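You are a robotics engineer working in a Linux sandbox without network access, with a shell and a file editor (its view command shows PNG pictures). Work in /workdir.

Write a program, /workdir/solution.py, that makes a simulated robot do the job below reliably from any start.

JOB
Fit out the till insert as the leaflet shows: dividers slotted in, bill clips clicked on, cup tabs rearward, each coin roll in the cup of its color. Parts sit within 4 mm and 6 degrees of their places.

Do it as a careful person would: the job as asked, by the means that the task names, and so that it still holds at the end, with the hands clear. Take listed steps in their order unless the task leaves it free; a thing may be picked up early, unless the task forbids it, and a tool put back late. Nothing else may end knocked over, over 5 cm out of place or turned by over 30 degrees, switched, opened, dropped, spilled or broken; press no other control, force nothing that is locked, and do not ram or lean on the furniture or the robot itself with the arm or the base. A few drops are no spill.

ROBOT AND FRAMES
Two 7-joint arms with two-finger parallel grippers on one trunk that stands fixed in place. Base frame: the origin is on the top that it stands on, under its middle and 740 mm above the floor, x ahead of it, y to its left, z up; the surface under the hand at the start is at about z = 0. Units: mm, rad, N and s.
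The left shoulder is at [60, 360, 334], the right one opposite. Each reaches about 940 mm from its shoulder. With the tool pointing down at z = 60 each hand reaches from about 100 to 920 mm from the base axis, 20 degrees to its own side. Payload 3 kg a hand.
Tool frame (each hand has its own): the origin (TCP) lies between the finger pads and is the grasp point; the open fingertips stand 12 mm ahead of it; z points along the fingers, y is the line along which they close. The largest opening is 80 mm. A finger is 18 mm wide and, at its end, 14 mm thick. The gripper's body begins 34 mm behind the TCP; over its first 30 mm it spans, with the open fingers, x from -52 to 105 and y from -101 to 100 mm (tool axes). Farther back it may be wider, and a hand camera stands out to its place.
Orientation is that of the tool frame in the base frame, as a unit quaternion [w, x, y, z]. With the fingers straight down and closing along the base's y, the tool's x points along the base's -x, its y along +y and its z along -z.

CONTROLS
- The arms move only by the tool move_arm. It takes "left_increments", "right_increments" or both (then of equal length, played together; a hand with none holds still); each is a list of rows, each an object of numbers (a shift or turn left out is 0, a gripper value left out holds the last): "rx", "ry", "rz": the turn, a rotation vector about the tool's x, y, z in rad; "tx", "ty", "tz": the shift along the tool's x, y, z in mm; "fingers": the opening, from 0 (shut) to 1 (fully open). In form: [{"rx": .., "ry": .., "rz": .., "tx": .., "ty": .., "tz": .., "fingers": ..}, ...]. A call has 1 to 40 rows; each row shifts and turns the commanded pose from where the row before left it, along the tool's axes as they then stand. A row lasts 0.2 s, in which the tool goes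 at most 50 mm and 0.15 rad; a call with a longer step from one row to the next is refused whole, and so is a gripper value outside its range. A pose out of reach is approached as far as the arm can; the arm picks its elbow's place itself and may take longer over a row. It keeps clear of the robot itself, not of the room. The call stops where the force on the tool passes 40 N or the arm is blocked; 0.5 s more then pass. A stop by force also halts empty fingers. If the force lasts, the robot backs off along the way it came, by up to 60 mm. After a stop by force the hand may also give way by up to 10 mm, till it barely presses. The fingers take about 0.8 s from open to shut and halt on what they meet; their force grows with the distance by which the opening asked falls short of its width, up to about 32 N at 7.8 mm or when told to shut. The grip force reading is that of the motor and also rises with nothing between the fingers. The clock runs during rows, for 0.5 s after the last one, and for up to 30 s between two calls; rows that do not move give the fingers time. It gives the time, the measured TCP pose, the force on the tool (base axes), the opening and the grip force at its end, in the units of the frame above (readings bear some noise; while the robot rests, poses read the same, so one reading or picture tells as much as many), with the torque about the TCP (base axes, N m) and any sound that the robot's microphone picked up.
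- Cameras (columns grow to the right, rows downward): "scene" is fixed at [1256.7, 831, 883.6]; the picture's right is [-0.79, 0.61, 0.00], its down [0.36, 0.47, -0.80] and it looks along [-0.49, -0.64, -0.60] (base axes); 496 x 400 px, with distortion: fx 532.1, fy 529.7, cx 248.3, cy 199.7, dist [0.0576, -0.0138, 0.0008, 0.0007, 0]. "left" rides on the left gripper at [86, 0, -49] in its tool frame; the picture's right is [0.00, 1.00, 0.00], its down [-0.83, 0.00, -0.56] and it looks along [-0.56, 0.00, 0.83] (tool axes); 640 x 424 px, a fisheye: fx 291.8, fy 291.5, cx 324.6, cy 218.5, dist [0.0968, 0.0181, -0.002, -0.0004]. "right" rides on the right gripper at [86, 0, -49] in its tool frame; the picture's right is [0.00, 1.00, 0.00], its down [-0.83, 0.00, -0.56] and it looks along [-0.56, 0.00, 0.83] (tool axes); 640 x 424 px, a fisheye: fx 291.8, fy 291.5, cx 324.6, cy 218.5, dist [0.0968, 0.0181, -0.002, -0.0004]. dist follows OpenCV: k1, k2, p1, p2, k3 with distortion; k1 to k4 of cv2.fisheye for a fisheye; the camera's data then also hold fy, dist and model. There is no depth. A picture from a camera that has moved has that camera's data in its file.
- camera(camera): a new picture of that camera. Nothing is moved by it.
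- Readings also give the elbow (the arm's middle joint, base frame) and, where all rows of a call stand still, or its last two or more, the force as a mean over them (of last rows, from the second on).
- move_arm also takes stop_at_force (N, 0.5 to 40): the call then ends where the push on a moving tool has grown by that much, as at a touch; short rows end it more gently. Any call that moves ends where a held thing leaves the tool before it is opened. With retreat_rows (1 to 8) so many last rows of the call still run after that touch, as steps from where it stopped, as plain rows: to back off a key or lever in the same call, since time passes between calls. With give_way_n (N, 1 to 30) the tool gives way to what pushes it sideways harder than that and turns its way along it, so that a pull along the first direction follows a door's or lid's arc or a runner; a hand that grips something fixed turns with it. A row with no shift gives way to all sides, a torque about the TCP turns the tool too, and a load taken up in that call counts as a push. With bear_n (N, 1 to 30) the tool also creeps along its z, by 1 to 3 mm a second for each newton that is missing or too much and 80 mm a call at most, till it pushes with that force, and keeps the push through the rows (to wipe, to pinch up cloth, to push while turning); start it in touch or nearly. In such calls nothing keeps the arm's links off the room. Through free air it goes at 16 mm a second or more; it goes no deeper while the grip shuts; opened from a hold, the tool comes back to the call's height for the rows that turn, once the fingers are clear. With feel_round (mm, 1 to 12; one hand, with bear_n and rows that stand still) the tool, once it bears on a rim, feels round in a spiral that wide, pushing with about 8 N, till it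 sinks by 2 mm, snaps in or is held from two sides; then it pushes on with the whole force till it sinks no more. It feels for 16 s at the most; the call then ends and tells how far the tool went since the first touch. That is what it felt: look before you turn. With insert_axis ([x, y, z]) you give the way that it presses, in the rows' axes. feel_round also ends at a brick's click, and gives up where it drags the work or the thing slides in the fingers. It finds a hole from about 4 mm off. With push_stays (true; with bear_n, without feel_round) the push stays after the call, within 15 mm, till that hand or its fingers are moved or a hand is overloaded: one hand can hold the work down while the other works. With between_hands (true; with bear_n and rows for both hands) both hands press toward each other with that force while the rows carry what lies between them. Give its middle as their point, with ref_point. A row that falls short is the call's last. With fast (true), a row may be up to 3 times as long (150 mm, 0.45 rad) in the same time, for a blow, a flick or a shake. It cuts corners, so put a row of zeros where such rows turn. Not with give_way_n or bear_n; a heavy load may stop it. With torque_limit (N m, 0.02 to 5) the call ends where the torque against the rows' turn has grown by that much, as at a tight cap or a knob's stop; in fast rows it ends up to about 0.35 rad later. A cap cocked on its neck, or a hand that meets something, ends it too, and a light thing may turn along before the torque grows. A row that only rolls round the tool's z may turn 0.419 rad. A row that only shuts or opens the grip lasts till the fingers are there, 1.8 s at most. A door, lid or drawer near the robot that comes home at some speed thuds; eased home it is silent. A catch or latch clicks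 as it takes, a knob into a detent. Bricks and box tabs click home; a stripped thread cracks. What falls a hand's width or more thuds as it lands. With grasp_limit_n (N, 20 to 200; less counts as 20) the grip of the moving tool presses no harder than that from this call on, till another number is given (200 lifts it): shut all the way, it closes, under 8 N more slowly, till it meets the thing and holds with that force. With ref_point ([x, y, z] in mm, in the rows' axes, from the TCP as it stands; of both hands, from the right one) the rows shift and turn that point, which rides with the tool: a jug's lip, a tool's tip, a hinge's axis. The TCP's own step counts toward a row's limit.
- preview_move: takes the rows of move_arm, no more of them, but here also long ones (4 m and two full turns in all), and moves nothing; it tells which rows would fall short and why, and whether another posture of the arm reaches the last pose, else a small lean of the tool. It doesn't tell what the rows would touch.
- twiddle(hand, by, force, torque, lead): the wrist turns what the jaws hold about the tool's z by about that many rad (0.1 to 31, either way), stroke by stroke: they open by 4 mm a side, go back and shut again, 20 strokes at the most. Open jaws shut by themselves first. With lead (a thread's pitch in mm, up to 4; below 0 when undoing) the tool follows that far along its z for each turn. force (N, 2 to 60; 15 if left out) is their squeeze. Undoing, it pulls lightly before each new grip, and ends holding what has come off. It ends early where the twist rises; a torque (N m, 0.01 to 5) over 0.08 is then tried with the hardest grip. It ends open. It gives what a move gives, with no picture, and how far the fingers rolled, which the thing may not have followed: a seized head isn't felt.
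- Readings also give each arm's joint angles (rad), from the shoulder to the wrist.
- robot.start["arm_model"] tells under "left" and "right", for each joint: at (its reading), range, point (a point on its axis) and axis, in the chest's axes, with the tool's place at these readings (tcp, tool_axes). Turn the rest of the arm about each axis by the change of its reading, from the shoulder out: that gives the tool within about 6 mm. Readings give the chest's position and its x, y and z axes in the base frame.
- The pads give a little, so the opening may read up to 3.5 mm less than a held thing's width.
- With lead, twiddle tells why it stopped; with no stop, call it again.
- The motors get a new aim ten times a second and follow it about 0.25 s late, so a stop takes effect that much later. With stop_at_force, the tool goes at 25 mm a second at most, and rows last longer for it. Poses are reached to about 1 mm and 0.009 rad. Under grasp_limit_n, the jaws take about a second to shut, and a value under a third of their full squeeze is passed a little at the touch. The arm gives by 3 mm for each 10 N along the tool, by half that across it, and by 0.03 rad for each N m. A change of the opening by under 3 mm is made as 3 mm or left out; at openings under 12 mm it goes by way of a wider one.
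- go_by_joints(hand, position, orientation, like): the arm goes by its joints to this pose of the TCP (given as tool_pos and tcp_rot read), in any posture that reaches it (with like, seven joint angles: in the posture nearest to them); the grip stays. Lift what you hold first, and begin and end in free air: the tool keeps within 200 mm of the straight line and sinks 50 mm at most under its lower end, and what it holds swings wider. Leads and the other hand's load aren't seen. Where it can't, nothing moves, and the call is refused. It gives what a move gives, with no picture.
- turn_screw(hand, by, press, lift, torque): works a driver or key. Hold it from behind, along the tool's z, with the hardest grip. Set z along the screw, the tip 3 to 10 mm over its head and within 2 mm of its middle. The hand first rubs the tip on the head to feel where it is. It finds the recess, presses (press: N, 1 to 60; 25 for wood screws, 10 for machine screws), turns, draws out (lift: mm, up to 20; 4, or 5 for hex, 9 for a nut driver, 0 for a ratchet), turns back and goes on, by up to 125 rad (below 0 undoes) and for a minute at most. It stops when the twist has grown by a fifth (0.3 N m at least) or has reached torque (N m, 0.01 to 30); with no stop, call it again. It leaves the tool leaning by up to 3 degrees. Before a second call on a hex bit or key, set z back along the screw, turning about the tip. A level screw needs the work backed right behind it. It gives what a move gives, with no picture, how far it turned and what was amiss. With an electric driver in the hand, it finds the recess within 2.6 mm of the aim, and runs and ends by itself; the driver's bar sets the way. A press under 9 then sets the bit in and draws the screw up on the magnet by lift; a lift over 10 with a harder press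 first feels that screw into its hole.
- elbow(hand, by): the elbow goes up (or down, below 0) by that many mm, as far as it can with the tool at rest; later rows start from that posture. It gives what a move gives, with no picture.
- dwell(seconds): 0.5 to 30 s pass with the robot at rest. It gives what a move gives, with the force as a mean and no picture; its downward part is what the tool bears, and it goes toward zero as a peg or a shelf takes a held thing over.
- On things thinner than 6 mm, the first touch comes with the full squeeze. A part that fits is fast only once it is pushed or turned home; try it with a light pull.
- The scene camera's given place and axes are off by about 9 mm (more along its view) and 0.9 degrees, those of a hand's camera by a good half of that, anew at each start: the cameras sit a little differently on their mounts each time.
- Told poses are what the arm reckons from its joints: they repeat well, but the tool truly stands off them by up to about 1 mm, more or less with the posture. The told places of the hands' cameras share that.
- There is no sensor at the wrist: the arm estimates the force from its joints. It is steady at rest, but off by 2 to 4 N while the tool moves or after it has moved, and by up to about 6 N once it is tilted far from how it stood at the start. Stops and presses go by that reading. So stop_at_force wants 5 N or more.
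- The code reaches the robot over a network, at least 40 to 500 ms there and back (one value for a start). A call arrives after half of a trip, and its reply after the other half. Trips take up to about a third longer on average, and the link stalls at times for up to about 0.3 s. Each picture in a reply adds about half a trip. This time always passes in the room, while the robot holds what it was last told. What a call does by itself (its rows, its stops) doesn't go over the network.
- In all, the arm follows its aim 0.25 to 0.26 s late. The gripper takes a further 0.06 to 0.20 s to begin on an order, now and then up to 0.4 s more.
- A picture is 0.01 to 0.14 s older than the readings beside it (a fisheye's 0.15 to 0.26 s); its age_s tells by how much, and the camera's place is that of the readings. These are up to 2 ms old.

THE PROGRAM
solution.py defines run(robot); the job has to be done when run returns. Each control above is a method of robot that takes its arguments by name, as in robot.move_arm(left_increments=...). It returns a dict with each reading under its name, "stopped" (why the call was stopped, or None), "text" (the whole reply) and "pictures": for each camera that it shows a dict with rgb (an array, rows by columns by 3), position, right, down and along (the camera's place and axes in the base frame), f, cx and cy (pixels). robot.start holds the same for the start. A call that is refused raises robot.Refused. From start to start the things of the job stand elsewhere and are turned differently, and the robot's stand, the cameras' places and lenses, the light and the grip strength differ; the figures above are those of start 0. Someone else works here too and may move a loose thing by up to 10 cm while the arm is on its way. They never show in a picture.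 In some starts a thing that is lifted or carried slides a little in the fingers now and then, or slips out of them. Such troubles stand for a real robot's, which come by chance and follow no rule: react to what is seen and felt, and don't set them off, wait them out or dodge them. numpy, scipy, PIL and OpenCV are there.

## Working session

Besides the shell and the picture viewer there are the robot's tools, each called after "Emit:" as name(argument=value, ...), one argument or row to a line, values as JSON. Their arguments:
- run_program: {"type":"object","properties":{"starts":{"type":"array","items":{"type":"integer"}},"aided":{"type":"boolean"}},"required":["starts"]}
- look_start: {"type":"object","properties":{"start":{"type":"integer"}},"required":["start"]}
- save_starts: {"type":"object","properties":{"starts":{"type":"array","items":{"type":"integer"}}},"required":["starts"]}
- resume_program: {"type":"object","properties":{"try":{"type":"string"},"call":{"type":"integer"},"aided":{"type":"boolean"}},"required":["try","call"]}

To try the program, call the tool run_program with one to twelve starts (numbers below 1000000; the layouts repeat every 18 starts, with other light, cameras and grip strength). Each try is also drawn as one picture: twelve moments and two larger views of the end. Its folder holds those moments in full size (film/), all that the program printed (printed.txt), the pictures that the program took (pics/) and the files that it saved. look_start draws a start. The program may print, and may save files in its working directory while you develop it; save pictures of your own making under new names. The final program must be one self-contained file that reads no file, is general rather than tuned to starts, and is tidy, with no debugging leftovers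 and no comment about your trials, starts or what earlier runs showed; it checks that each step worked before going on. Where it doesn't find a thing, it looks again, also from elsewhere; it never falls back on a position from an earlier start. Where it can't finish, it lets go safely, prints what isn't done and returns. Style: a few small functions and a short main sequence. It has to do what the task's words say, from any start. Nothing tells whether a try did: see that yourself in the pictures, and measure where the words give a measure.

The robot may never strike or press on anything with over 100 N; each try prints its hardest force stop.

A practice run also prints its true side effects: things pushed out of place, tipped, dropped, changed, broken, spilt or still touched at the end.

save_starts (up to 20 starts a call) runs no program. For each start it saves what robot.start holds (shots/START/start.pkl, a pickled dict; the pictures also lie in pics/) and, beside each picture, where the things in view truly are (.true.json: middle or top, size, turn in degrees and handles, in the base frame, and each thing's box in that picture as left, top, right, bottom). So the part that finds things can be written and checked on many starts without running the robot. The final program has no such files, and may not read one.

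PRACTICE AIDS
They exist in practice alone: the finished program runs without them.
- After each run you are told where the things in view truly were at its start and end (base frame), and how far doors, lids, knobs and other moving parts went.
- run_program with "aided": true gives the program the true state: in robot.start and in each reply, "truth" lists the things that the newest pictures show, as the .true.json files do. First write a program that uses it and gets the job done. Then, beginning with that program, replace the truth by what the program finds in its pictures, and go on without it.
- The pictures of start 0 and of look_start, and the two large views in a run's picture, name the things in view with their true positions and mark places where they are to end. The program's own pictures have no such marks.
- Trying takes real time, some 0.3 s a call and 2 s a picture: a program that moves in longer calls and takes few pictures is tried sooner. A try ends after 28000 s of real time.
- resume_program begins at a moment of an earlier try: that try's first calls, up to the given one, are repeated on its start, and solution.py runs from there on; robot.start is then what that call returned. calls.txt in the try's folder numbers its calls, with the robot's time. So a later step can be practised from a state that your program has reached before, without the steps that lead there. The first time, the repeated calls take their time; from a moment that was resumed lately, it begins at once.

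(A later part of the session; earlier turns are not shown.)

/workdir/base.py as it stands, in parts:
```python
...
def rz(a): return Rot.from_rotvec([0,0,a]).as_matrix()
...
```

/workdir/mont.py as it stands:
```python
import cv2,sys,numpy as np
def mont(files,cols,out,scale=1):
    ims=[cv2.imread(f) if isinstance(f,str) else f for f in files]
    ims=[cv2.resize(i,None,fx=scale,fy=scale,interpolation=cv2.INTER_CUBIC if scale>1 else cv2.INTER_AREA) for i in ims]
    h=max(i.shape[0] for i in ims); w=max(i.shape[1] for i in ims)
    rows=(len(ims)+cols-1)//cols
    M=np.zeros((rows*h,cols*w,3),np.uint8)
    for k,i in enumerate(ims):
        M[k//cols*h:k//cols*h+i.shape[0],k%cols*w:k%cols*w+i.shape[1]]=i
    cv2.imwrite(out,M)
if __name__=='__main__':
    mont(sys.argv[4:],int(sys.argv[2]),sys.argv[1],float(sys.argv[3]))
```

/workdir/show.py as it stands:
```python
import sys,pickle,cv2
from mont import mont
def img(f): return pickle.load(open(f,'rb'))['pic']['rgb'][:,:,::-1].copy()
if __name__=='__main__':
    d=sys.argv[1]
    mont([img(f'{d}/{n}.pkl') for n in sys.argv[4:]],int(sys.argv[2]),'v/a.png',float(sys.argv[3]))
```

Emit:
run_program(
  starts=[4],
)

```text
start 4: the program ran to its end; ended at 119 s after 80 calls; force stops 0; side effects: none; picture: runs/004_start4/film.png
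truly, at the start (base frame, mm): till insert middle [504.0, 50.0, 22.0], turned 91.0 degrees; long divider middle [413.0, 340.0, 22.0], turned 90.0 degrees; short divider middle [570.0, 228.0, 22.0], turned 180.0 degrees; short divider middle [570.0, 268.0, 22.0], turned 180.0 degrees; nickel cup middle [609.0, -239.0, 31.0], turned 82.0 degrees; nickel roll middle [489.0, -143.0, 15.0], turned 86.0 degrees; dime cup middle [603.0, -327.0, 31.0], turned 85.0 degrees; dime roll middle [490.0, 440.0, 13.0], turned 90.0 degrees; quarter cup middle [473.0, -319.0, 31.0], turned 88.0 degrees; quarter roll middle [482.0, 353.0, 16.0], turned -169.0 degrees; dollar cup middle [479.0, -231.0, 31.0], turned 91.0 degrees; dollar roll middle [619.0, -151.0, 18.0], turned 86.0 degrees; bill clip middle [606.0, 325.0, 27.0], turned 90.0 degrees; bill clip middle [606.0, 383.0, 27.0], turned 90.0 degrees; bill clip middle [639.0, 544.0, 10.0], turned 17.0 degrees; divider tray middle [530.0, 340.0, 17.0], turned 90.0 degrees
truly, at the end (base frame, mm): till insert middle [504.0, 50.0, 22.0], turned 91.0 degrees; long divider middle [413.0, 340.0, 22.0], turned 90.0 degrees; short divider middle [570.0, 228.0, 22.0], turned 180.0 degrees; short divider middle [570.0, 268.0, 22.0], turned 180.0 degrees; nickel cup middle [609.0, -239.0, 31.0], turned 82.0 degrees; nickel roll middle [489.0, -143.0, 15.0], turned 86.0 degrees; dime cup middle [603.0, -327.0, 31.0], turned 85.0 degrees; dime roll middle [490.0, 440.0, 13.0], turned 90.0 degrees; quarter cup middle [473.0, -319.0, 31.0], turned 88.0 degrees; quarter roll middle [482.0, 353.0, 16.0], turned -169.0 degrees; dollar cup middle [479.0, -231.0, 31.0], turned 91.0 degrees; dollar roll middle [619.0, -151.0, 18.0], turned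 86.0 degrees; bill clip middle [606.0, 325.0, 27.0], turned 90.0 degrees; bill clip middle [606.0, 383.0, 27.0], turned 90.0 degrees; bill clip middle [639.0, 544.0, 10.0], turned 17.0 degrees; coin cup tray middle [544.0, -238.0, 6.0], turned 86.0 degrees
550.   69.5] err [-0.4 -0.5  0.5] [ 0.15 -0.35  0.36] F [0.2, -0.5, 0.7] w 79.9 t 41.7
go left [642.5 538.   69.5] err [ 0.1  0.2 -0.2] [ 0.16  0.41 -0.33] F [-0.8, -0.3, 0.9] w 79.9 t 45.9
go left [638.4 542.4  69.9] err [ 0.1 -0.4 -0.1] [0.1  0.07 0.12] F [-0.5, 0.3, 0.0] w 79.9 t 48.4
go left [621.9 542.5  67.4] err [-0.7  0.1  0.3] [-0.19  0.06  0.16] F [0.1, -0.1, 1.1] w 79.9 t 51.4
go left [605.5 383.   97.2] err [ 0.5  1.8 -0.6] [-0.2  -0.07  0.06] F [-0.8, 0.3, 2.4] w 79.9 t 54.0
go left [606.  388.3  97. ] err [-0.3 -0.5  0.6] [ 0.09 -0.34 -0.13] F [1.2, 0.9, 0.9] w 79.9 t 57.3
go left [634.9 383.   90.7] err [0.  0.2 0.2] [ 0.11  0.14 -0.02] F [-1.9, -0.1, 1.8] w 79.9 t 60.9
go left [407.1 340.  104.9] err [ 1.2 -1.4 -0.2] [-0.13  0.07  0.34] F [0.2, 1.6, 1.6] w 79.9 t 63.9
go left [413.  282.8  87.4] err [-0.8  0.8  0.3] [-0.07  0.25 -0.15] F [-0.4, 1.3, 2.4] w 79.9 t 68.1
go left [520 400 300] err [-2. -1.  1.] [ 0.11 -0.23  0.  ] F [0.0, -1.0, -1.9] w 79.9 t 71.5
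go right [ 570.2 -280.   174.4] err [-0.9 -1.1  1.1] [-0.14 -0.02 -0.08] F [-1.0, -0.5, 0.1] w 79.9 t 74.2
go right [ 528.8 -260.7  127.8] err [-0.   0.3 -0.7] [ 0.32  0.22 -0.1 ] F [-2.0, 0.0, -0.1] w 79.9 t 78.0
go right [ 508.4 -280.   125.5] err [ 0.6  0.2 -0.4] [-0.24 -0.04  0.22] F [-1.1, 0.2, -0.2] w 79.9 t 80.8
go right [ 540.  -302.3  127.8] err [-0.2  0.5  0.1] [0.09 0.08 0.32] F [-0.4, 0.8, -2.4] w 79.9 t 84.3
go right [ 552.8 -281.1  129.4] err [-0.1 -0.2  0.2] [ 0.18 -0.17 -0.16] F [-1.8, 0.4, 1.9] w 79.9 t 87.5
go right [ 451.2 -227.5   80.7] err [-0.1  0.3  1. ] [-0.06  0.07 -0.13] F [0.0, -0.9, 1.5] w 79.9 t 89.6
go right [ 520 -300  300] err [-0.3  0.  -0.7] [ 0.32  0.16 -0.4 ] F [-1.5, 0.9, 0.7] w 79.9 t 93.1
go right [ 560 -150  330] err [-0.3  0.1 -1.2] [-0.54 -0.17  0.19] F [1.2, -0.1, -4.2] w 79.9 t 95.0
go left [560  60 330] err [1.9 1.3 1. ] [-0.11 -0.11  0.  ] F [-0.4, 0.7, -0.1] w 79.9 t 98.1
go left [560  60 330] err [ 0.1  0.2 -0.4] [-0.08  0.08  0.4 ] F [0.4, 1.0, 0.8] w 79.9 t 104.2
go left [560  60 330] err [-0.2 -0.8 -0.5] [-0.08  0.08 -0.32] F [-0.6, 0.0, 0.7] w 20.0 t 107.0
go left [560  60 330] err [0.1 0.1 0.3] [-0.11 -0.04 -0.08] F [1.3, -0.2, 2.0] w 20.0 t 109.6
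go left [560  60 330] err [ 0.1 -0.3  0.6] [ 0.36 -0.03 -0.18] F [-0.7, 0.0, 1.7] w 20.0 t 113.4
go left [560  60 330] err [-0.1  0.3  0.1] [-0.16 -0.16 -0.  ] F [-0.3, -0.6, 1.4] w 20.0 t 116.0
go left [560  60 330] err [-0.2  0.3 -0.4] [-0.17 -0.19  0.03] F [0.4, 0.4, 1.1] w 0.0 t 118.7
```

```bash
cd /workdir; python3 - <<'E'
from show import *
R='/workdir/runs/004_start4/'
mont([img(R+'hand%d.pkl'%n)[0:300,130:520] for n in range(6)],3,'/workdir/v/a.png',1.6)
mont([img(R+'clip%d.pkl'%n)[90:350,170:480] for n in range(6)],3,'/workdir/v/b.png',2)
E
```

```text
(no output)
```

View /workdir/v/a.png

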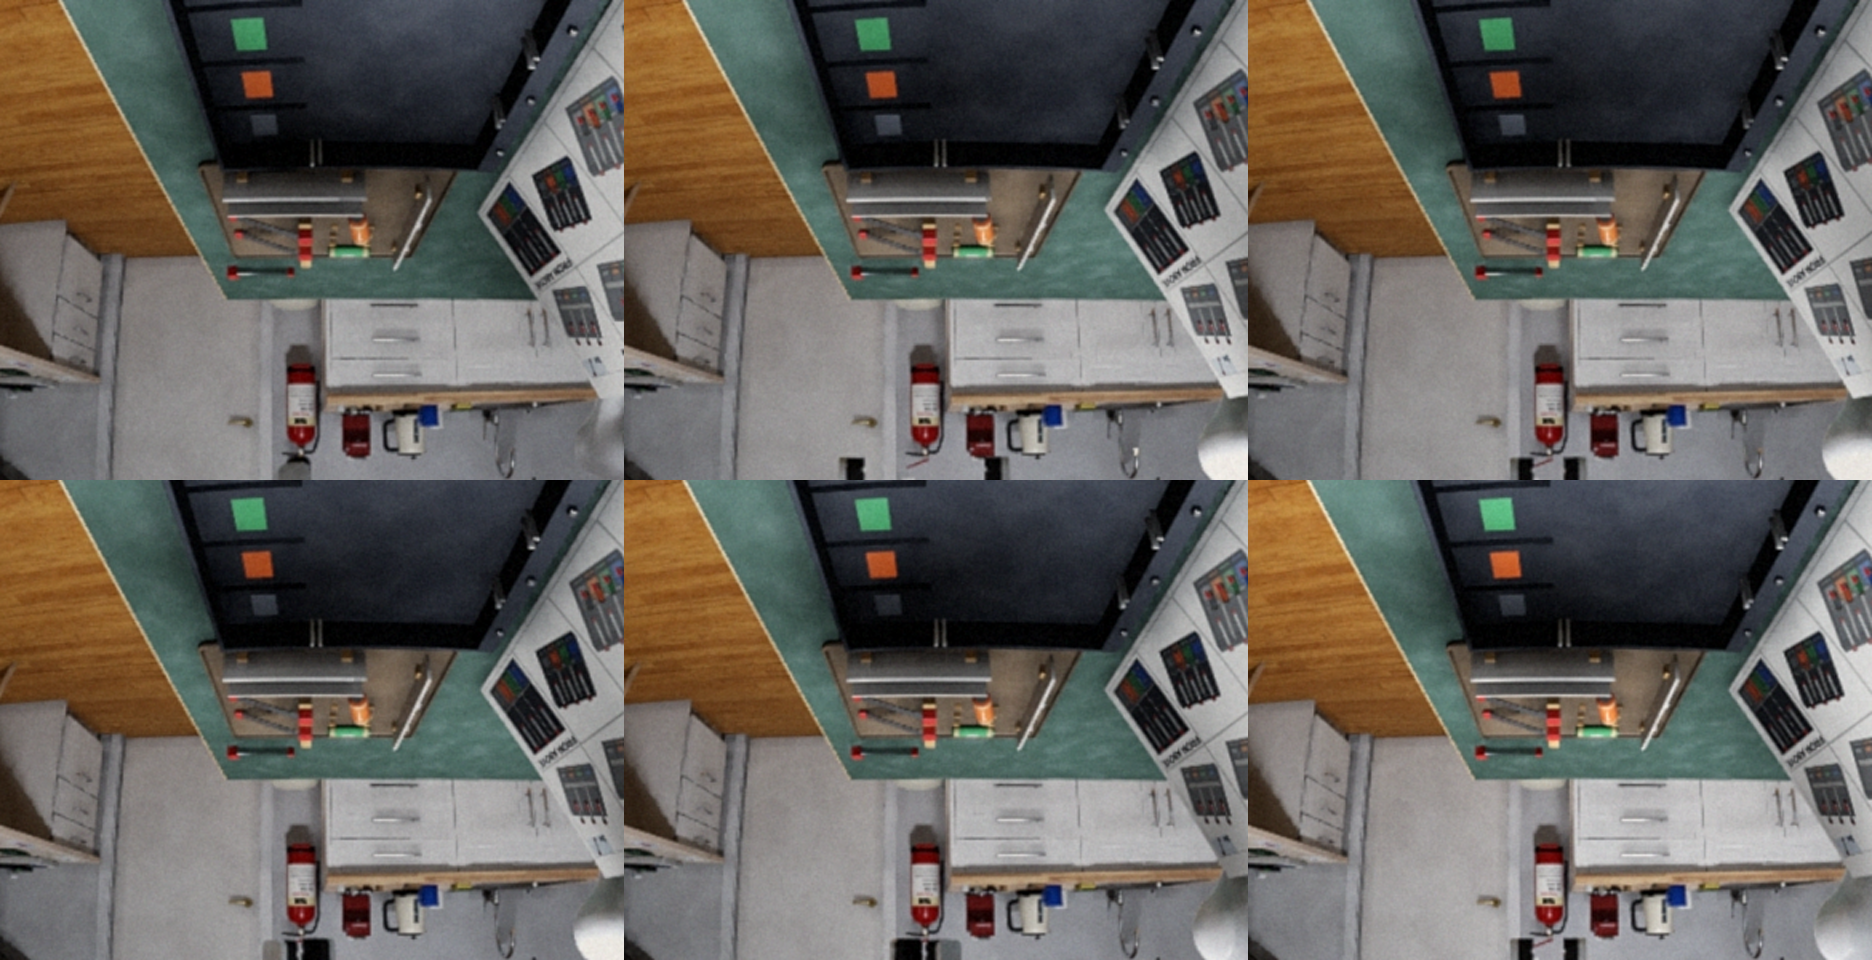

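View /workdir/v/b.png

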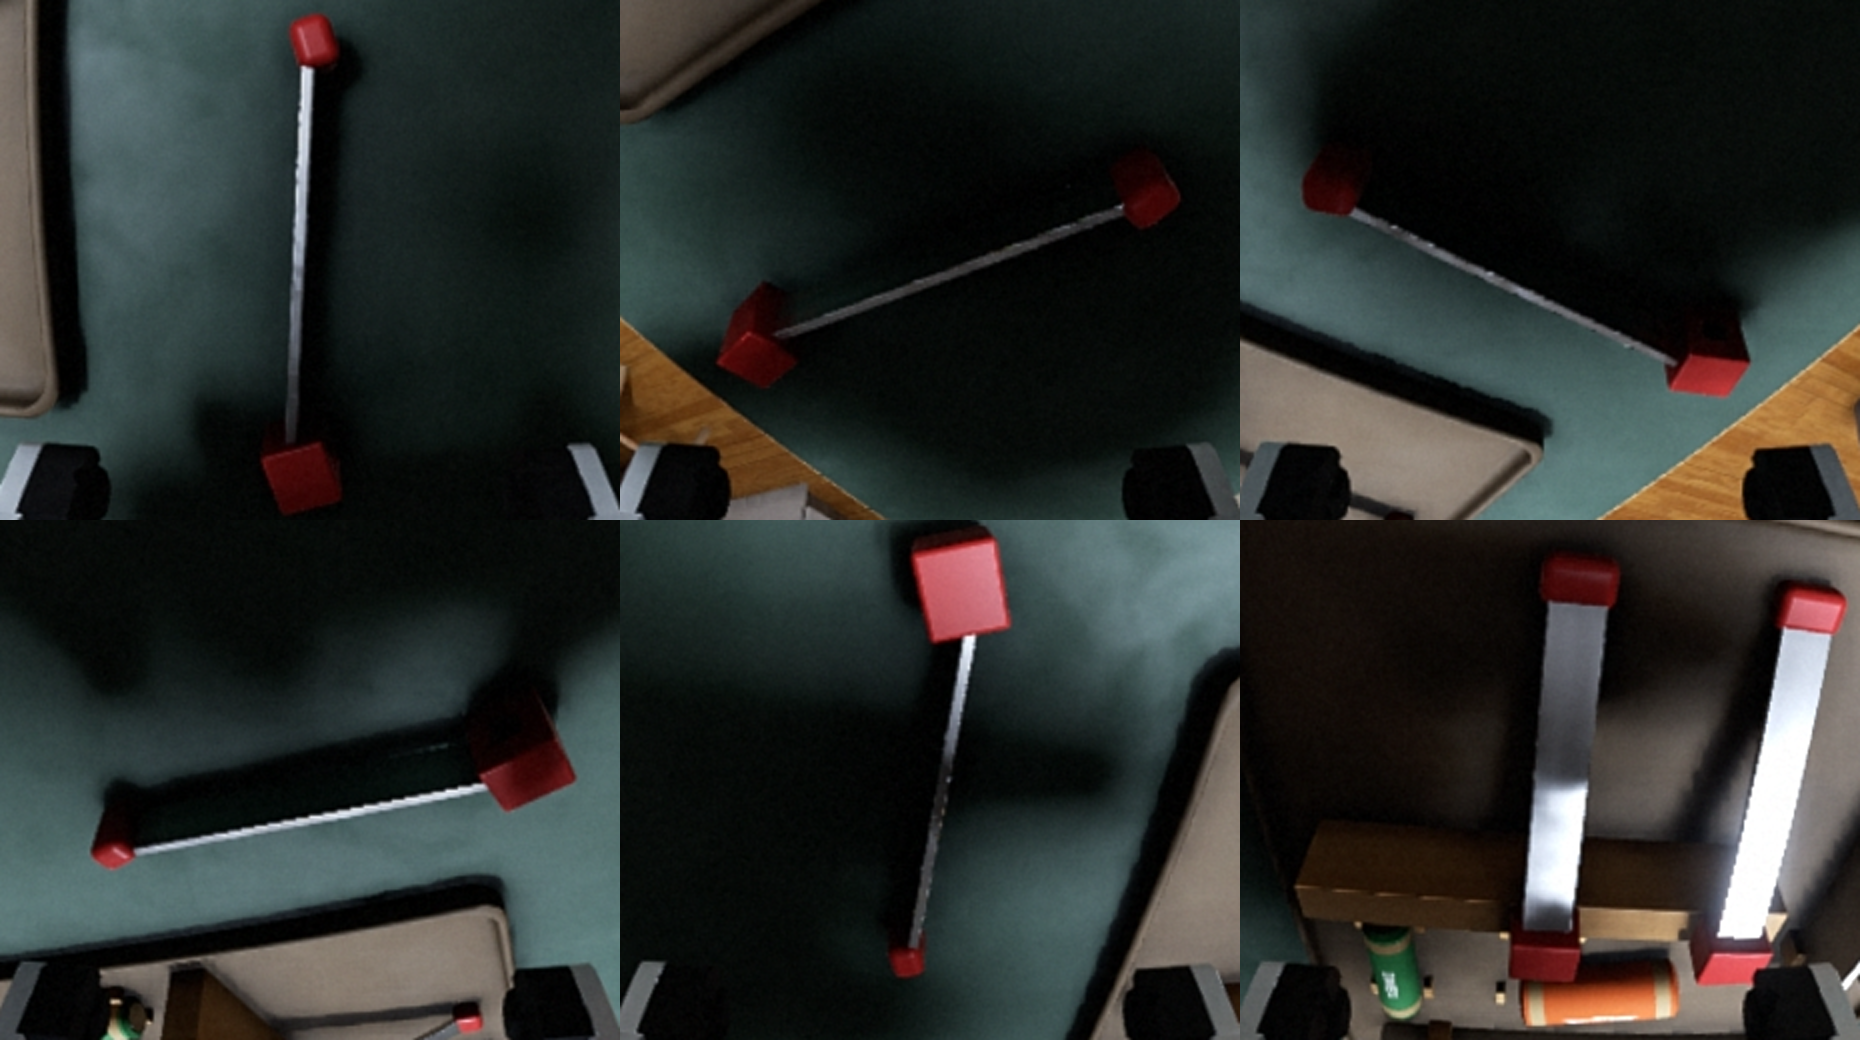

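```bash
cd /workdir; python3 - <<'E'
from show import *
R='/workdir/runs/004_start4/'
mont([img(R+'hand%d.pkl'%n)[::-1,::-1][0:170,150:490] for n in (0,1,2,5)]+[img(R+'own%d.pkl'%n)[254:424,150:490] for n in (2,6)],2,'/workdir/v/a.png',2.6)
E
```

```text
(no output)
```

View /workdir/v/a.png

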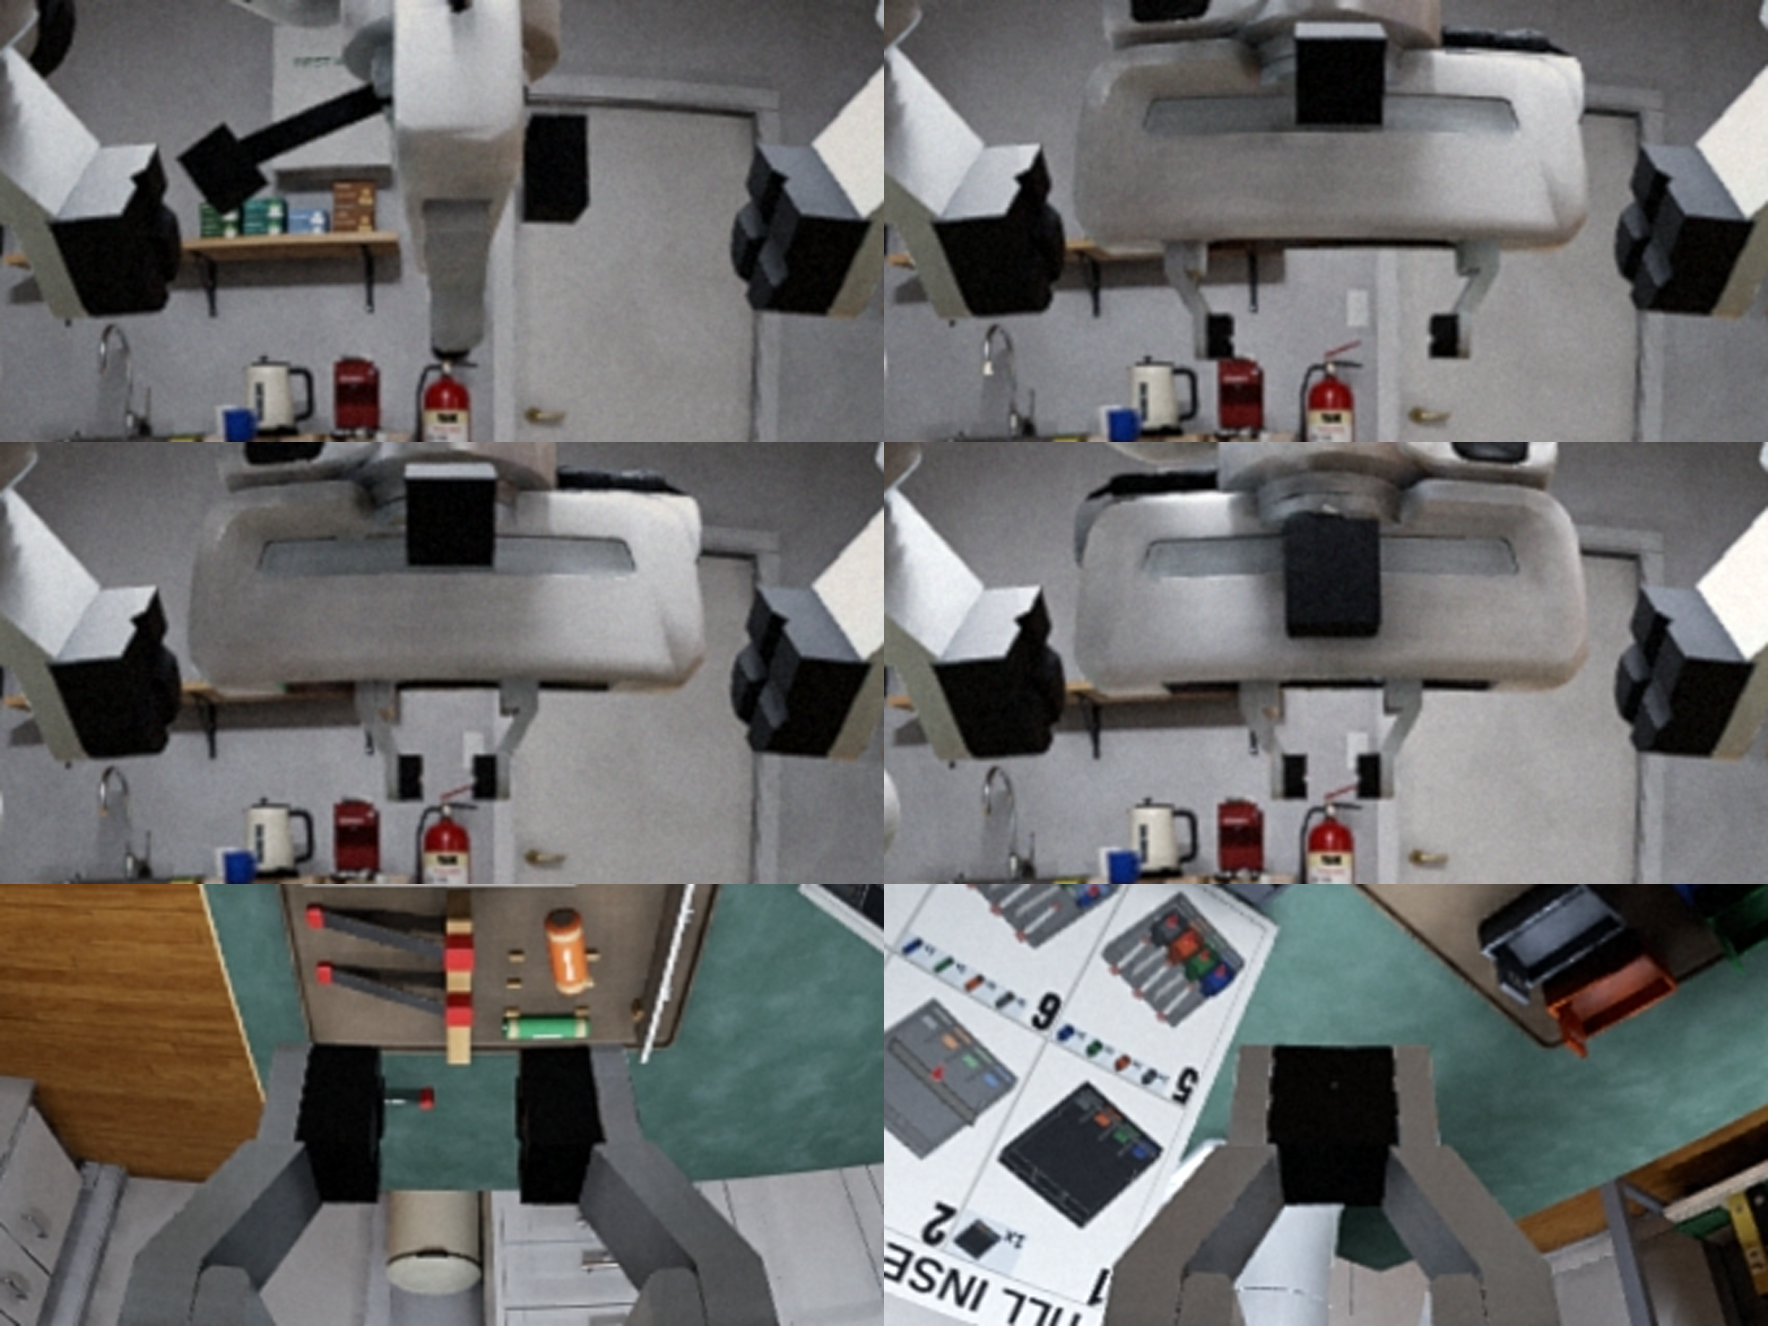

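View /workdir/runs/004_start4/film.png

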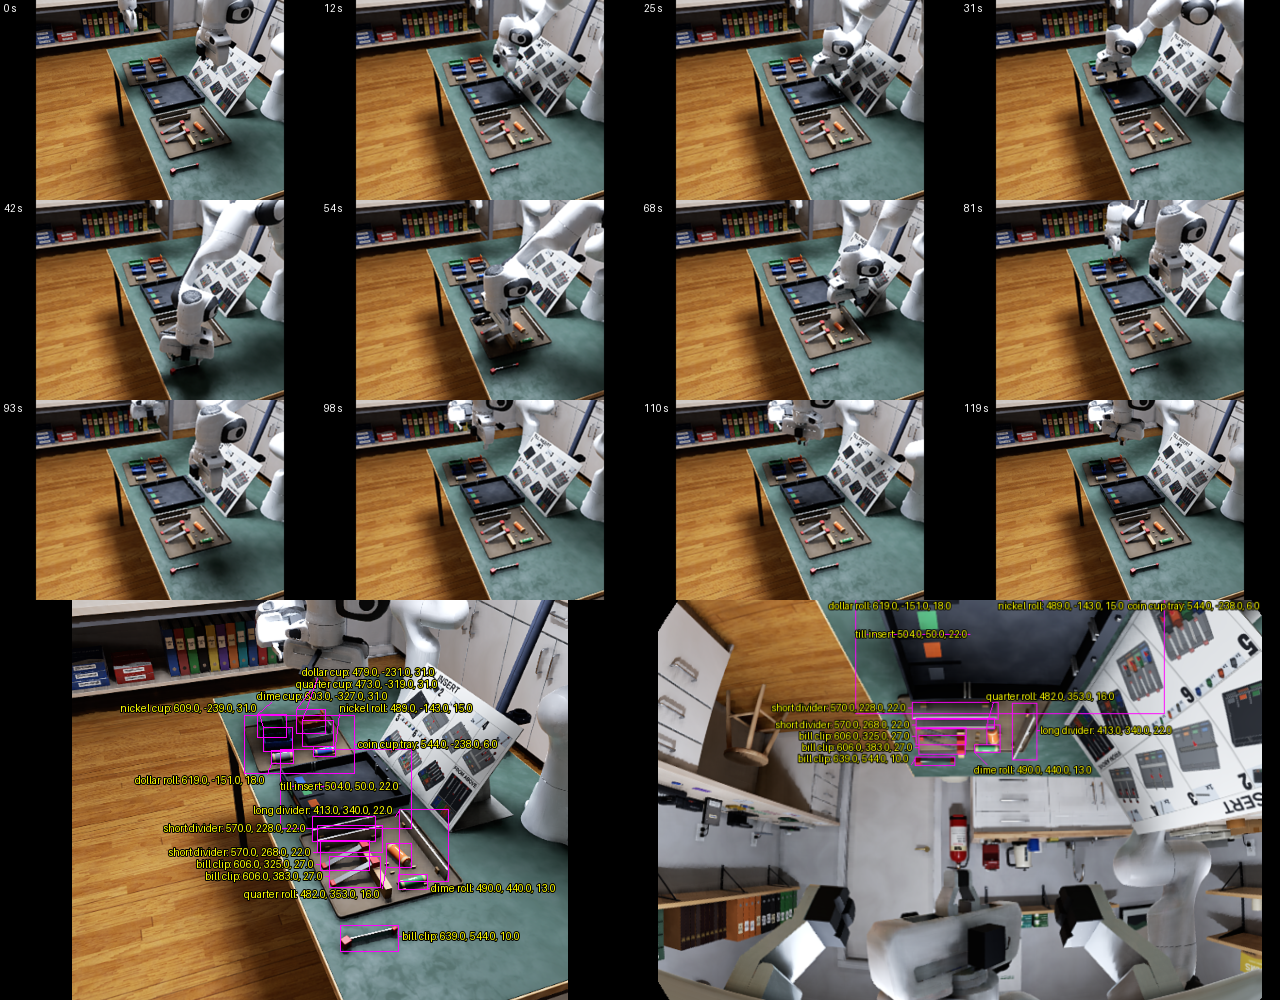

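```bash
cd /workdir; cat > cam.py <<'E'
import pickle,numpy as np,cv2
from base import *
from scipy.optimize import least_squares
class Cam:
    def __init__(s,pic,fix=np.zeros(6)):
        s.pic=pic; s.rgb=pic['rgb']
        A=np.array([pic['right'],pic['down'],pic['along']],float).T
        u,_,vt=np.linalg.svd(A); s.R0=u@vt; s.p0=np.array(pic['position'],float)
        s.f=np.array([pic['f'],pic['fy']]); s.c=np.array([pic['cx'],pic['cy']]); s.k=np.array(pic['dist']); s.setfix(fix)
    def setfix(s,fix):
        s.R=s.R0@Rot.from_rotvec(fix[3:6]).as_matrix(); s.p=s.p0+s.R0@fix[:3]
    def proj(s,P):
        q=(np.asarray(P,float)-s.p)@s.R
        r=np.hypot(q[...,0],q[...,1])+1e-9; th=np.arctan2(r,q[...,2]); t2=th*th
        k=s.k; d=th*(1+t2*(k[0]+t2*(k[1]+t2*(k[2]+t2*k[3]))))
        return q[...,:2]*(d/r)[...,None]*s.f+s.c
    def ray(s,uv):
        m=(np.asarray(uv,float)-s.c)/s.f; d=np.hypot(m[...,0],m[...,1])+1e-9; th=d.copy(); k=s.k
        for _ in range(12):
            t2=th*th; th=d/(1+t2*(k[0]+t2*(k[1]+t2*(k[2]+t2*k[3]))))
        v=np.concatenate([m*(np.sin(th)/d)[...,None],np.cos(th)[...,None]],-1)
        return v@s.R.T
    def onz(s,uv,z):
        v=s.ray(uv); return s.p+v*((z-s.p[2])/v[...,2])[...,None]
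    def plane(s,o,a,b,w,h,res):
        # picture of a plane: o corner, a along columns, b along rows
        i,j=np.meshgrid(np.arange(int(w/res))*res,np.arange(int(h/res))*res)
        uv=s.proj(np.array(o,float)+i[...,None]*np.array(a)+j[...,None]*np.array(b)).astype(np.float32)
        return cv2.remap(s.rgb,uv[...,0],uv[...,1],cv2.INTER_CUBIC)
def load(f,fix=np.zeros(6)): return Cam(pickle.load(open(f,'rb'))['pic'],fix)
def gam(im,g=0.55): return (255*(im/255.)**g).astype(np.uint8)
E
cat > ba.py <<'E'
from cam import *
import sys,itertools
def ba(cams,z=5):
    sift=cv2.SIFT_create(contrastThreshold=0.015)
    F=[]
    for c in cams:
        t=c.onz(c.c,z); o=np.array([t[0]-260,t[1]-260,z]); res=0.6
        im=c.plane(o,[0,1,0],[1,0,0],520,520,res)
        g=gam(cv2.cvtColor(im,cv2.COLOR_RGB2GRAY)); g=cv2.GaussianBlur(g,(0,0),1)
        k,d=sift.detectAndCompute(g,None)
        P=np.array([[o[0]+q.pt[1]*res-0.15,o[1]+q.pt[0]*res-0.15,z] for q in k]); uv=c.proj(P)
        ok=(uv[:,0]>10)&(uv[:,0]<630)&(uv[:,1]>10)&(uv[:,1]<300)&(P[:,0]<690)
        F.append((P[ok],uv[ok],d[ok]))
    M=[]
    for i,j in itertools.combinations(range(len(cams)),2):
        for m,n in cv2.BFMatcher().knnMatch(F[i][2],F[j][2],k=2):
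            if m.distance<0.8*n.distance and np.linalg.norm(F[i][0][m.queryIdx]-F[j][0][m.trainIdx])<30: M.append((i,j,F[i][1][m.queryIdx],F[j][1][m.trainIdx]))
    I=np.array([m[0] for m in M]);J=np.array([m[1] for m in M]);U=np.array([m[2] for m in M]);V=np.array([m[3] for m in M])
    def res(x):
        a=np.zeros((len(M),3));b=a.copy();p=a.copy();q=a.copy()
        for k,c in enumerate(cams):
            c.setfix(x); a[I==k]=c.ray(U[I==k]); p[I==k]=c.p; b[J==k]=c.ray(V[J==k]); q[J==k]=c.p
        n=np.cross(a,b); n/=np.linalg.norm(n,axis=1)[:,None]
        return ((p-q)*n).sum(1)
    x=np.zeros(6)
    for s in (3,1,0.5):
        r=least_squares(res,x,loss='cauchy',f_scale=s,x_scale=[1,1,1,.005,.005,.005]); x=r.x
    print(len(M),np.median(abs(res(np.zeros(6)))),np.median(abs(res(x))),x[:3].round(2),np.degrees(x[3:]).round(2))
    return x
if __name__=='__main__':
    R='runs/004_start4/'
    x=ba([load(R+'ins%d.pkl'%i) for i in range(11)])
    ba([load(R+'clip%d.pkl'%i) for i in range(10)])
    x=ba([load(R+'ins%d.pkl'%i) for i in range(11)]+[load(R+'clip%d.pkl'%i) for i in range(10)]); np.save('fixL4.npy',x)
    x=ba([load(R+'cup%d.pkl'%i) for i in range(6)]); np.save('fixR4.npy',x)
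E
python3 ba.py
```

```text
576 2.8326900262962873 0.9387119505636226 [ 1.32 -4.55 -9.03] [-0.32 -0.17  0.02]
69 5.631527642764786 2.3145197144936827 [  0.04  -5.96 -11.5 ] [-0.82  0.17 -0.09]
684 3.1446374373284485 1.0826616987687432 [ 1.16 -4.44 -8.99] [-0.3  -0.14 -0.02]
144 8.35015027604798 1.1111865667103693 [4.74 0.71 2.61] [-0.17  0.25  0.31]
```

```bash
cd /workdir; cat > bev.py <<'E'
from cam import *
from mont import mont
def grid(c,O,yaw,z,x0,x1,y0,y1,res,step=10,g=0.55):
    R=rz(np.radians(yaw)); o=np.array([O[0],O[1],0])+R@np.array([x0,y0,z])
    im=gam(c.plane(o,R[:,1],R[:,0],y1-y0,x1-x0,res),g)[:,:,::-1].copy()
    for x in range(int(np.ceil(x0/step))*step,x1,step):
        r=int((x-x0)/res); im[r,::6]=(0,255,255); cv2.putText(im,str(x),(2,r-2),0,0.4,(0,255,255))
    for y in range(int(np.ceil(y0/step))*step,y1,step):
        r=int((y-y0)/res); im[::6,r]=(0,255,255); cv2.putText(im,str(y),(r+2,10+10*((y//step)%2)),0,0.35,(0,255,255))
    return im
E
python3 - <<'E'
from bev import *
R='runs/004_start4/'; fx=np.load('fixL4.npy')
c=load(R+'ins0.pkl',fx)
mont([grid(c,(504,50),1,z,-160,160,-140,140,0.33,20) for z in (3,36)],2,'v/a.png')
E
```

```text
(no output)
```

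View /workdir/v/a.png

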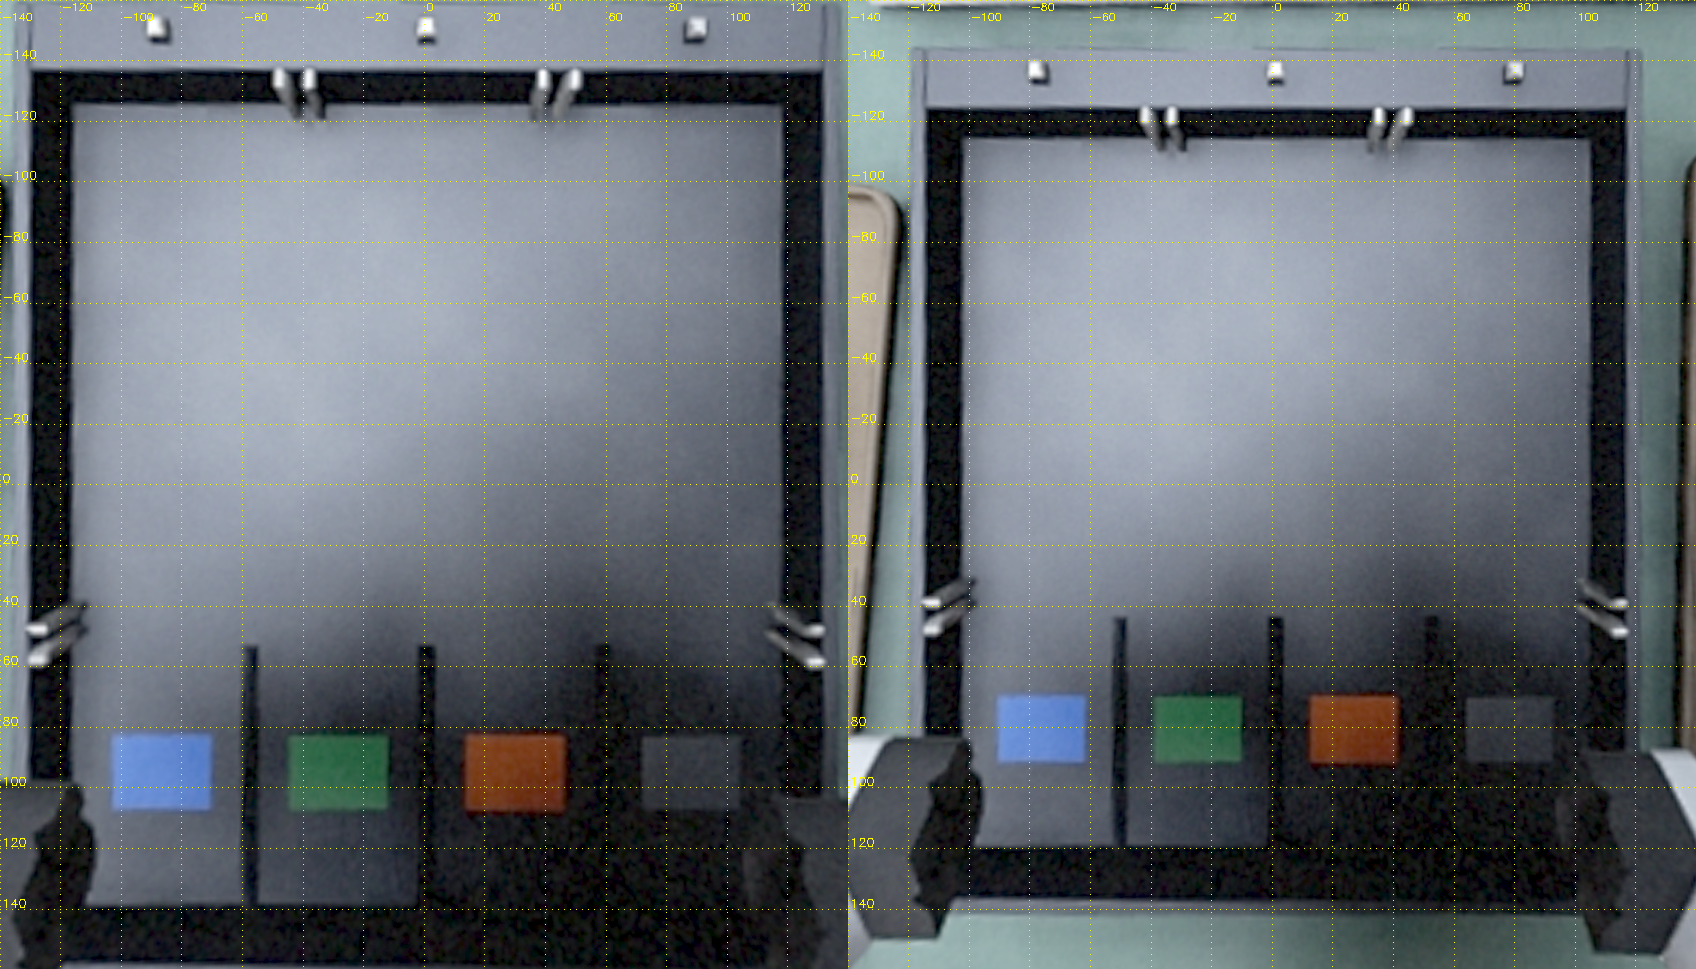

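```bash
cd /workdir; cat > fitlib.py <<'E'
from cam import *
from mont import mont
from scipy.ndimage import map_coordinates
import itertools
def prep(c):
    c.g=cv2.GaussianBlur(np.sqrt(c.rgb.astype(np.float32)+4),(0,0),0.7)
def hidden(P,eye,boxes):
    # boxes: (centre, half, R)
    h=np.zeros(len(P),bool); d=eye-P
    for c,s,R in boxes:
        o=(P-c)@R; v=d@R; v=np.where(abs(v)<1e-9,1e-9,v)
        a=(-(s-.15)-o)/v; b=((s-.15)-o)/v
        t0=np.minimum(a,b).max(1); t1=np.maximum(a,b).min(1)
        h|=(t1>np.maximum(t0,0))&(t0<1)
    return h
def box(x0,x1,y0,y1,z0,z1):
    lo=np.array([x0,y0,z0],float); hi=np.array([x1,y1,z1],float); return ((lo+hi)/2,abs(hi-lo)/2,np.eye(3))
def box_edges(b,which='all'):
    c,s,R=b; E=[]
    for ax in range(3):
        for u,v in itertools.product((-1,1),repeat=2):
            k=np.zeros(3); k[(ax+1)%3]=u; k[(ax+2)%3]=v; e=np.eye(3)[ax]
            if which=='top' and k[2]<=0: continue
            if which=='nobottom' and k[2]<0: continue
            E.append((c+R@((k-e)*s),c+R@((k+e)*s)))
    return E
def rect(x0,x1,y0,y1,z):
    P=[np.array(p,float) for p in [(x0,y0,z),(x1,y0,z),(x1,y1,z),(x0,y1,z)]]
    return [(P[i],P[(i+1)%4]) for i in range(4)]
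def fingers(c,w=80):
    T=np.array([[0,1,0],[-.8271,0,-.5621],[-.5621,0,.8271]]).T
    Rt=c.R0@T.T; pt=c.p0-Rt@np.array([86,0,-49.])
    return [(pt+Rt@np.array([0,s*(w/2+12),-15]),np.array([13,14,29.]),Rt) for s in (-1,1)]
def gfit(cams,model,x0,free,radii=(8,5,3,2,2),step=4,draw=None,verbose=True,prior=None):
    """model(x)->(edges,boxes,R,p,fix)"""
    names=list(x0); x=np.array([x0[n] for n in names],float); fi=[names.index(n) for n in free]
    E=np.array(model(dict(zip(names,x)))[0]); L=np.linalg.norm(E[:,1]-E[:,0],axis=1)
    idx=np.concatenate([[i]*max(1,int(round(l/step))) for i,l in enumerate(L)]).astype(int)
    fr=np.concatenate([(np.arange(n)+.5)/n for n in [max(1,int(round(l/step))) for l in L]]); fr=.1+.8*fr
    def pts(x):
        E,B,R,p,fix=model(dict(zip(names,x))); E=np.array(E)
        P=E[idx,0]+(E[idx,1]-E[idx,0])*fr[:,None]; D=E[idx,1]-E[idx,0]; D/=np.linalg.norm(D,axis=1)[:,None]
        for c in cams: c.setfix(fix)
        return P@R.T+p,D@R.T,[(R@b[0]+p,b[1],R@b[2]) for b in B]
    for c in cams: prep(c)
    for r in radii:
        P,D,B=pts(x); obs=[]
        for c in cams:
            uv=c.proj(P); t=c.proj(P+D*.5)-uv; t/=np.linalg.norm(t,axis=1)[:,None]; n=t[:,::-1]*[1,-1]
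            ok=~hidden(P,c.p,B+fingers(c))&(uv[:,0]>12)&(uv[:,0]<628)&(uv[:,1]>12)&(uv[:,1]<400)
            k=np.where(ok)[0]; o=np.arange(-r-1,r+1.01,.5)
            S=uv[k,None,None]+n[k,None,None]*o[None,:,None,None]+t[k,None,None]*np.array([-1.5,0,1.5])[None,None,:,None]
            if not len(k): obs.append((k,uv[k],n[k],np.zeros(0))); continue
            S=S.astype(np.float32).reshape(len(k),-1,2)
            V=cv2.remap(c.g,S[...,0],S[...,1],cv2.INTER_LINEAR).reshape(len(k),len(o),3,3).mean(2)
            G=np.linalg.norm(V[:,2:]-V[:,:-2],axis=2); oo=o[1:-1]
            pk=(G[:,1:-1]>=G[:,2:])&(G[:,1:-1]>=G[:,:-2]); j=(np.minimum(G[:,1:-1],1.5)*pk*np.exp(-.5*(oo[1:-1]/r*1.3)**2)).argmax(1)+1; a=np.arange(len(k))
            g0,g1,g2=G[a,j-1],G[a,j],G[a,j+1]; d=oo[j]+.25*(g0-g2)/np.minimum(g0-2*g1+g2,-1e-6)
            good=pk[a,j-1]&(g1>.3)
            obs.append((k[good],(uv[k]+n[k]*d[:,None])[good],n[k][good],np.minimum(g1[good],1)))
        def res(y):
            z=x.copy(); z[fi]=y; P=pts(z)[0]
            return np.concatenate([((c.proj(P[k])-u)*n).sum(1)*w for c,(k,u,n,w) in zip(cams,obs)]+[(y-np.array([x0[n] for n in free]))*0.05])
        s=least_squares(res,x[fi],loss='cauchy',f_scale=max(.4,r/4),max_nfev=12,diff_step=None); x[fi]=s.x
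    if verbose: print('n',len(s.fun),'med',np.median(abs(s.fun)).round(3),{n:round(float(x[names.index(n)]),2) for n in free})
    P,D,B=pts(x)
    if draw:
        ims=[]
        for c,(k,u,n,w) in zip(cams,obs):
            K=draw; im=cv2.resize(gam(c.rgb)[:,:,::-1],None,fx=K,fy=K,interpolation=cv2.INTER_CUBIC)
            vis=~hidden(P,c.p,B); uv=(c.proj(P[vis])+.5)*K
            for q in uv: cv2.circle(im,(int(q[0]),int(q[1])),1,(0,255,255),-1)
            lo=np.maximum(uv.min(0)-20,0).astype(int); hi=(uv.max(0)+20).astype(int); ims.append(im[lo[1]:hi[1],lo[0]:hi[0]])
        gfit.ims=ims
    return dict(zip(names,x))
def fixof(d): return np.array([d['c0'],d['c1'],d['c2'],*np.radians([d['c3'],d['c4'],d['c5']])])
def fixd(f): return {'c%d'%i:(f[i] if i<3 else np.degrees(f[i])) for i in range(6)}
E
cat > m_ins.py <<'E'
from fitlib import *
def ins(d):
    H,F,W=d['H'],d['F'],d['W']
    B=[box(-143.5,d['xl'],-121,121,0,d['HL']),box(d['xf'],143.5,-121,121,0,H),box(-143.5,143.5,W,121,0,H),box(-143.5,143.5,-121,-W,0,H),box(-143.5,143.5,-121,121,0,F)]
    E=rect(-143.5,143.5,-121,121,H)+rect(d['xl'],d['xf'],-W,W,H)+rect(d['xl'],d['xf'],-W,W,F)
    for k in (-1.5,-.5,.5,1.5): E+=rect(d['px']-d['pa'],d['px']+d['pa'],k*d['pp']-d['pb'],k*d['pp']+d['pb'],F)
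    for k in (-1,0,1):
        b=box(d['sx']-d['sw'],d['sx']+d['sw'],k*d['sp']-d['sw'],k*d['sp']+d['sw'],H,d['sh']); B.append(b); E+=box_edges(b,'nobottom')
    for s in (-1,1):
        for t in (-1,1):
            b=box(d['rx']+t*d['g0'],d['rx']+t*d['g1'],s*W,s*(W-d['rd']),F,d['rh']); B.append(b); E+=box_edges(b,'nobottom')
            b=box(d['xl'],d['xl']+d['rd'],s*d['ry']+t*d['g0'],s*d['ry']+t*d['g1'],F,d['rh']); B.append(b); E+=box_edges(b,'nobottom')
    return E,B,rz(np.radians(d['yaw'])),np.array([d['x'],d['y'],d['z']]),fixof(d)
if __name__=='__main__':
    R='runs/004_start4/'; cams=[load(R+'ins%d.pkl'%i) for i in range(11)]
    d=dict(x=504,y=50,z=0,yaw=1,H=36,HL=36,F=3,W=117,xl=-124.5,xf=139.5,px=95,pa=12,pb=16,pp=58,sx=-134,sw=3,sp=78,sh=43,rx=45,ry=39,g0=2.5,g1=6,rd=5,rh=35,**fixd(np.load('fixL4.npy')))
    base=['x','y','yaw']+['c%d'%i for i in range(6)]
    d=gfit(cams,ins,d,base+['H','F','xl','px'],radii=(8,6,4,3))
    d=gfit(cams,ins,d,[n for n in d if n not in('z','HL')],radii=(4,3,2,2),draw=3,step=3)
    np.save('fixL4b.npy',fixof(d))
    im=gfit.ims; mont([im[6][200:900,300:1200],im[7][200:900,300:1200],im[8][200:900,300:1200],im[10][0:700,300:1200]],2,'v/a.png')
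E
time python3 m_ins.py
```

```text
n 7707 med 0.471 {'x': 502.84, 'y': 50.93, 'yaw': 1.12, 'c0': 1.39, 'c1': -4.95, 'c2': -10.15, 'c3': -0.34, 'c4': -0.15, 'c5': -0.22, 'H': 35.49, 'F': 4.41, 'xl': -124.14, 'px': 95.92}
n 10442 med 0.348 {'x': 503.21, 'y': 50.95, 'yaw': 1.09, 'H': 36.03, 'F': 5.25, 'W': 116.13, 'xl': -123.93, 'xf': 138.52, 'px': 95.16, 'pa': 12.18, 'pb': 16.15, 'pp': 57.88, 'sx': -133.89, 'sw': 2.83, 'sp': 77.04, 'sh': 42.52, 'rx': 44.17, 'ry': 38.67, 'g0': 2.5, 'g1': 5.63, 'rd': 5.07, 'rh': 36.15, 'c0': 1.2, 'c1': -4.48, 'c2': -9.68, 'c3': -0.32, 'c4': -0.12, 'c5': -0.17}
real	0m4.993s
user	0m7.639s
sys	0m0.299s
```

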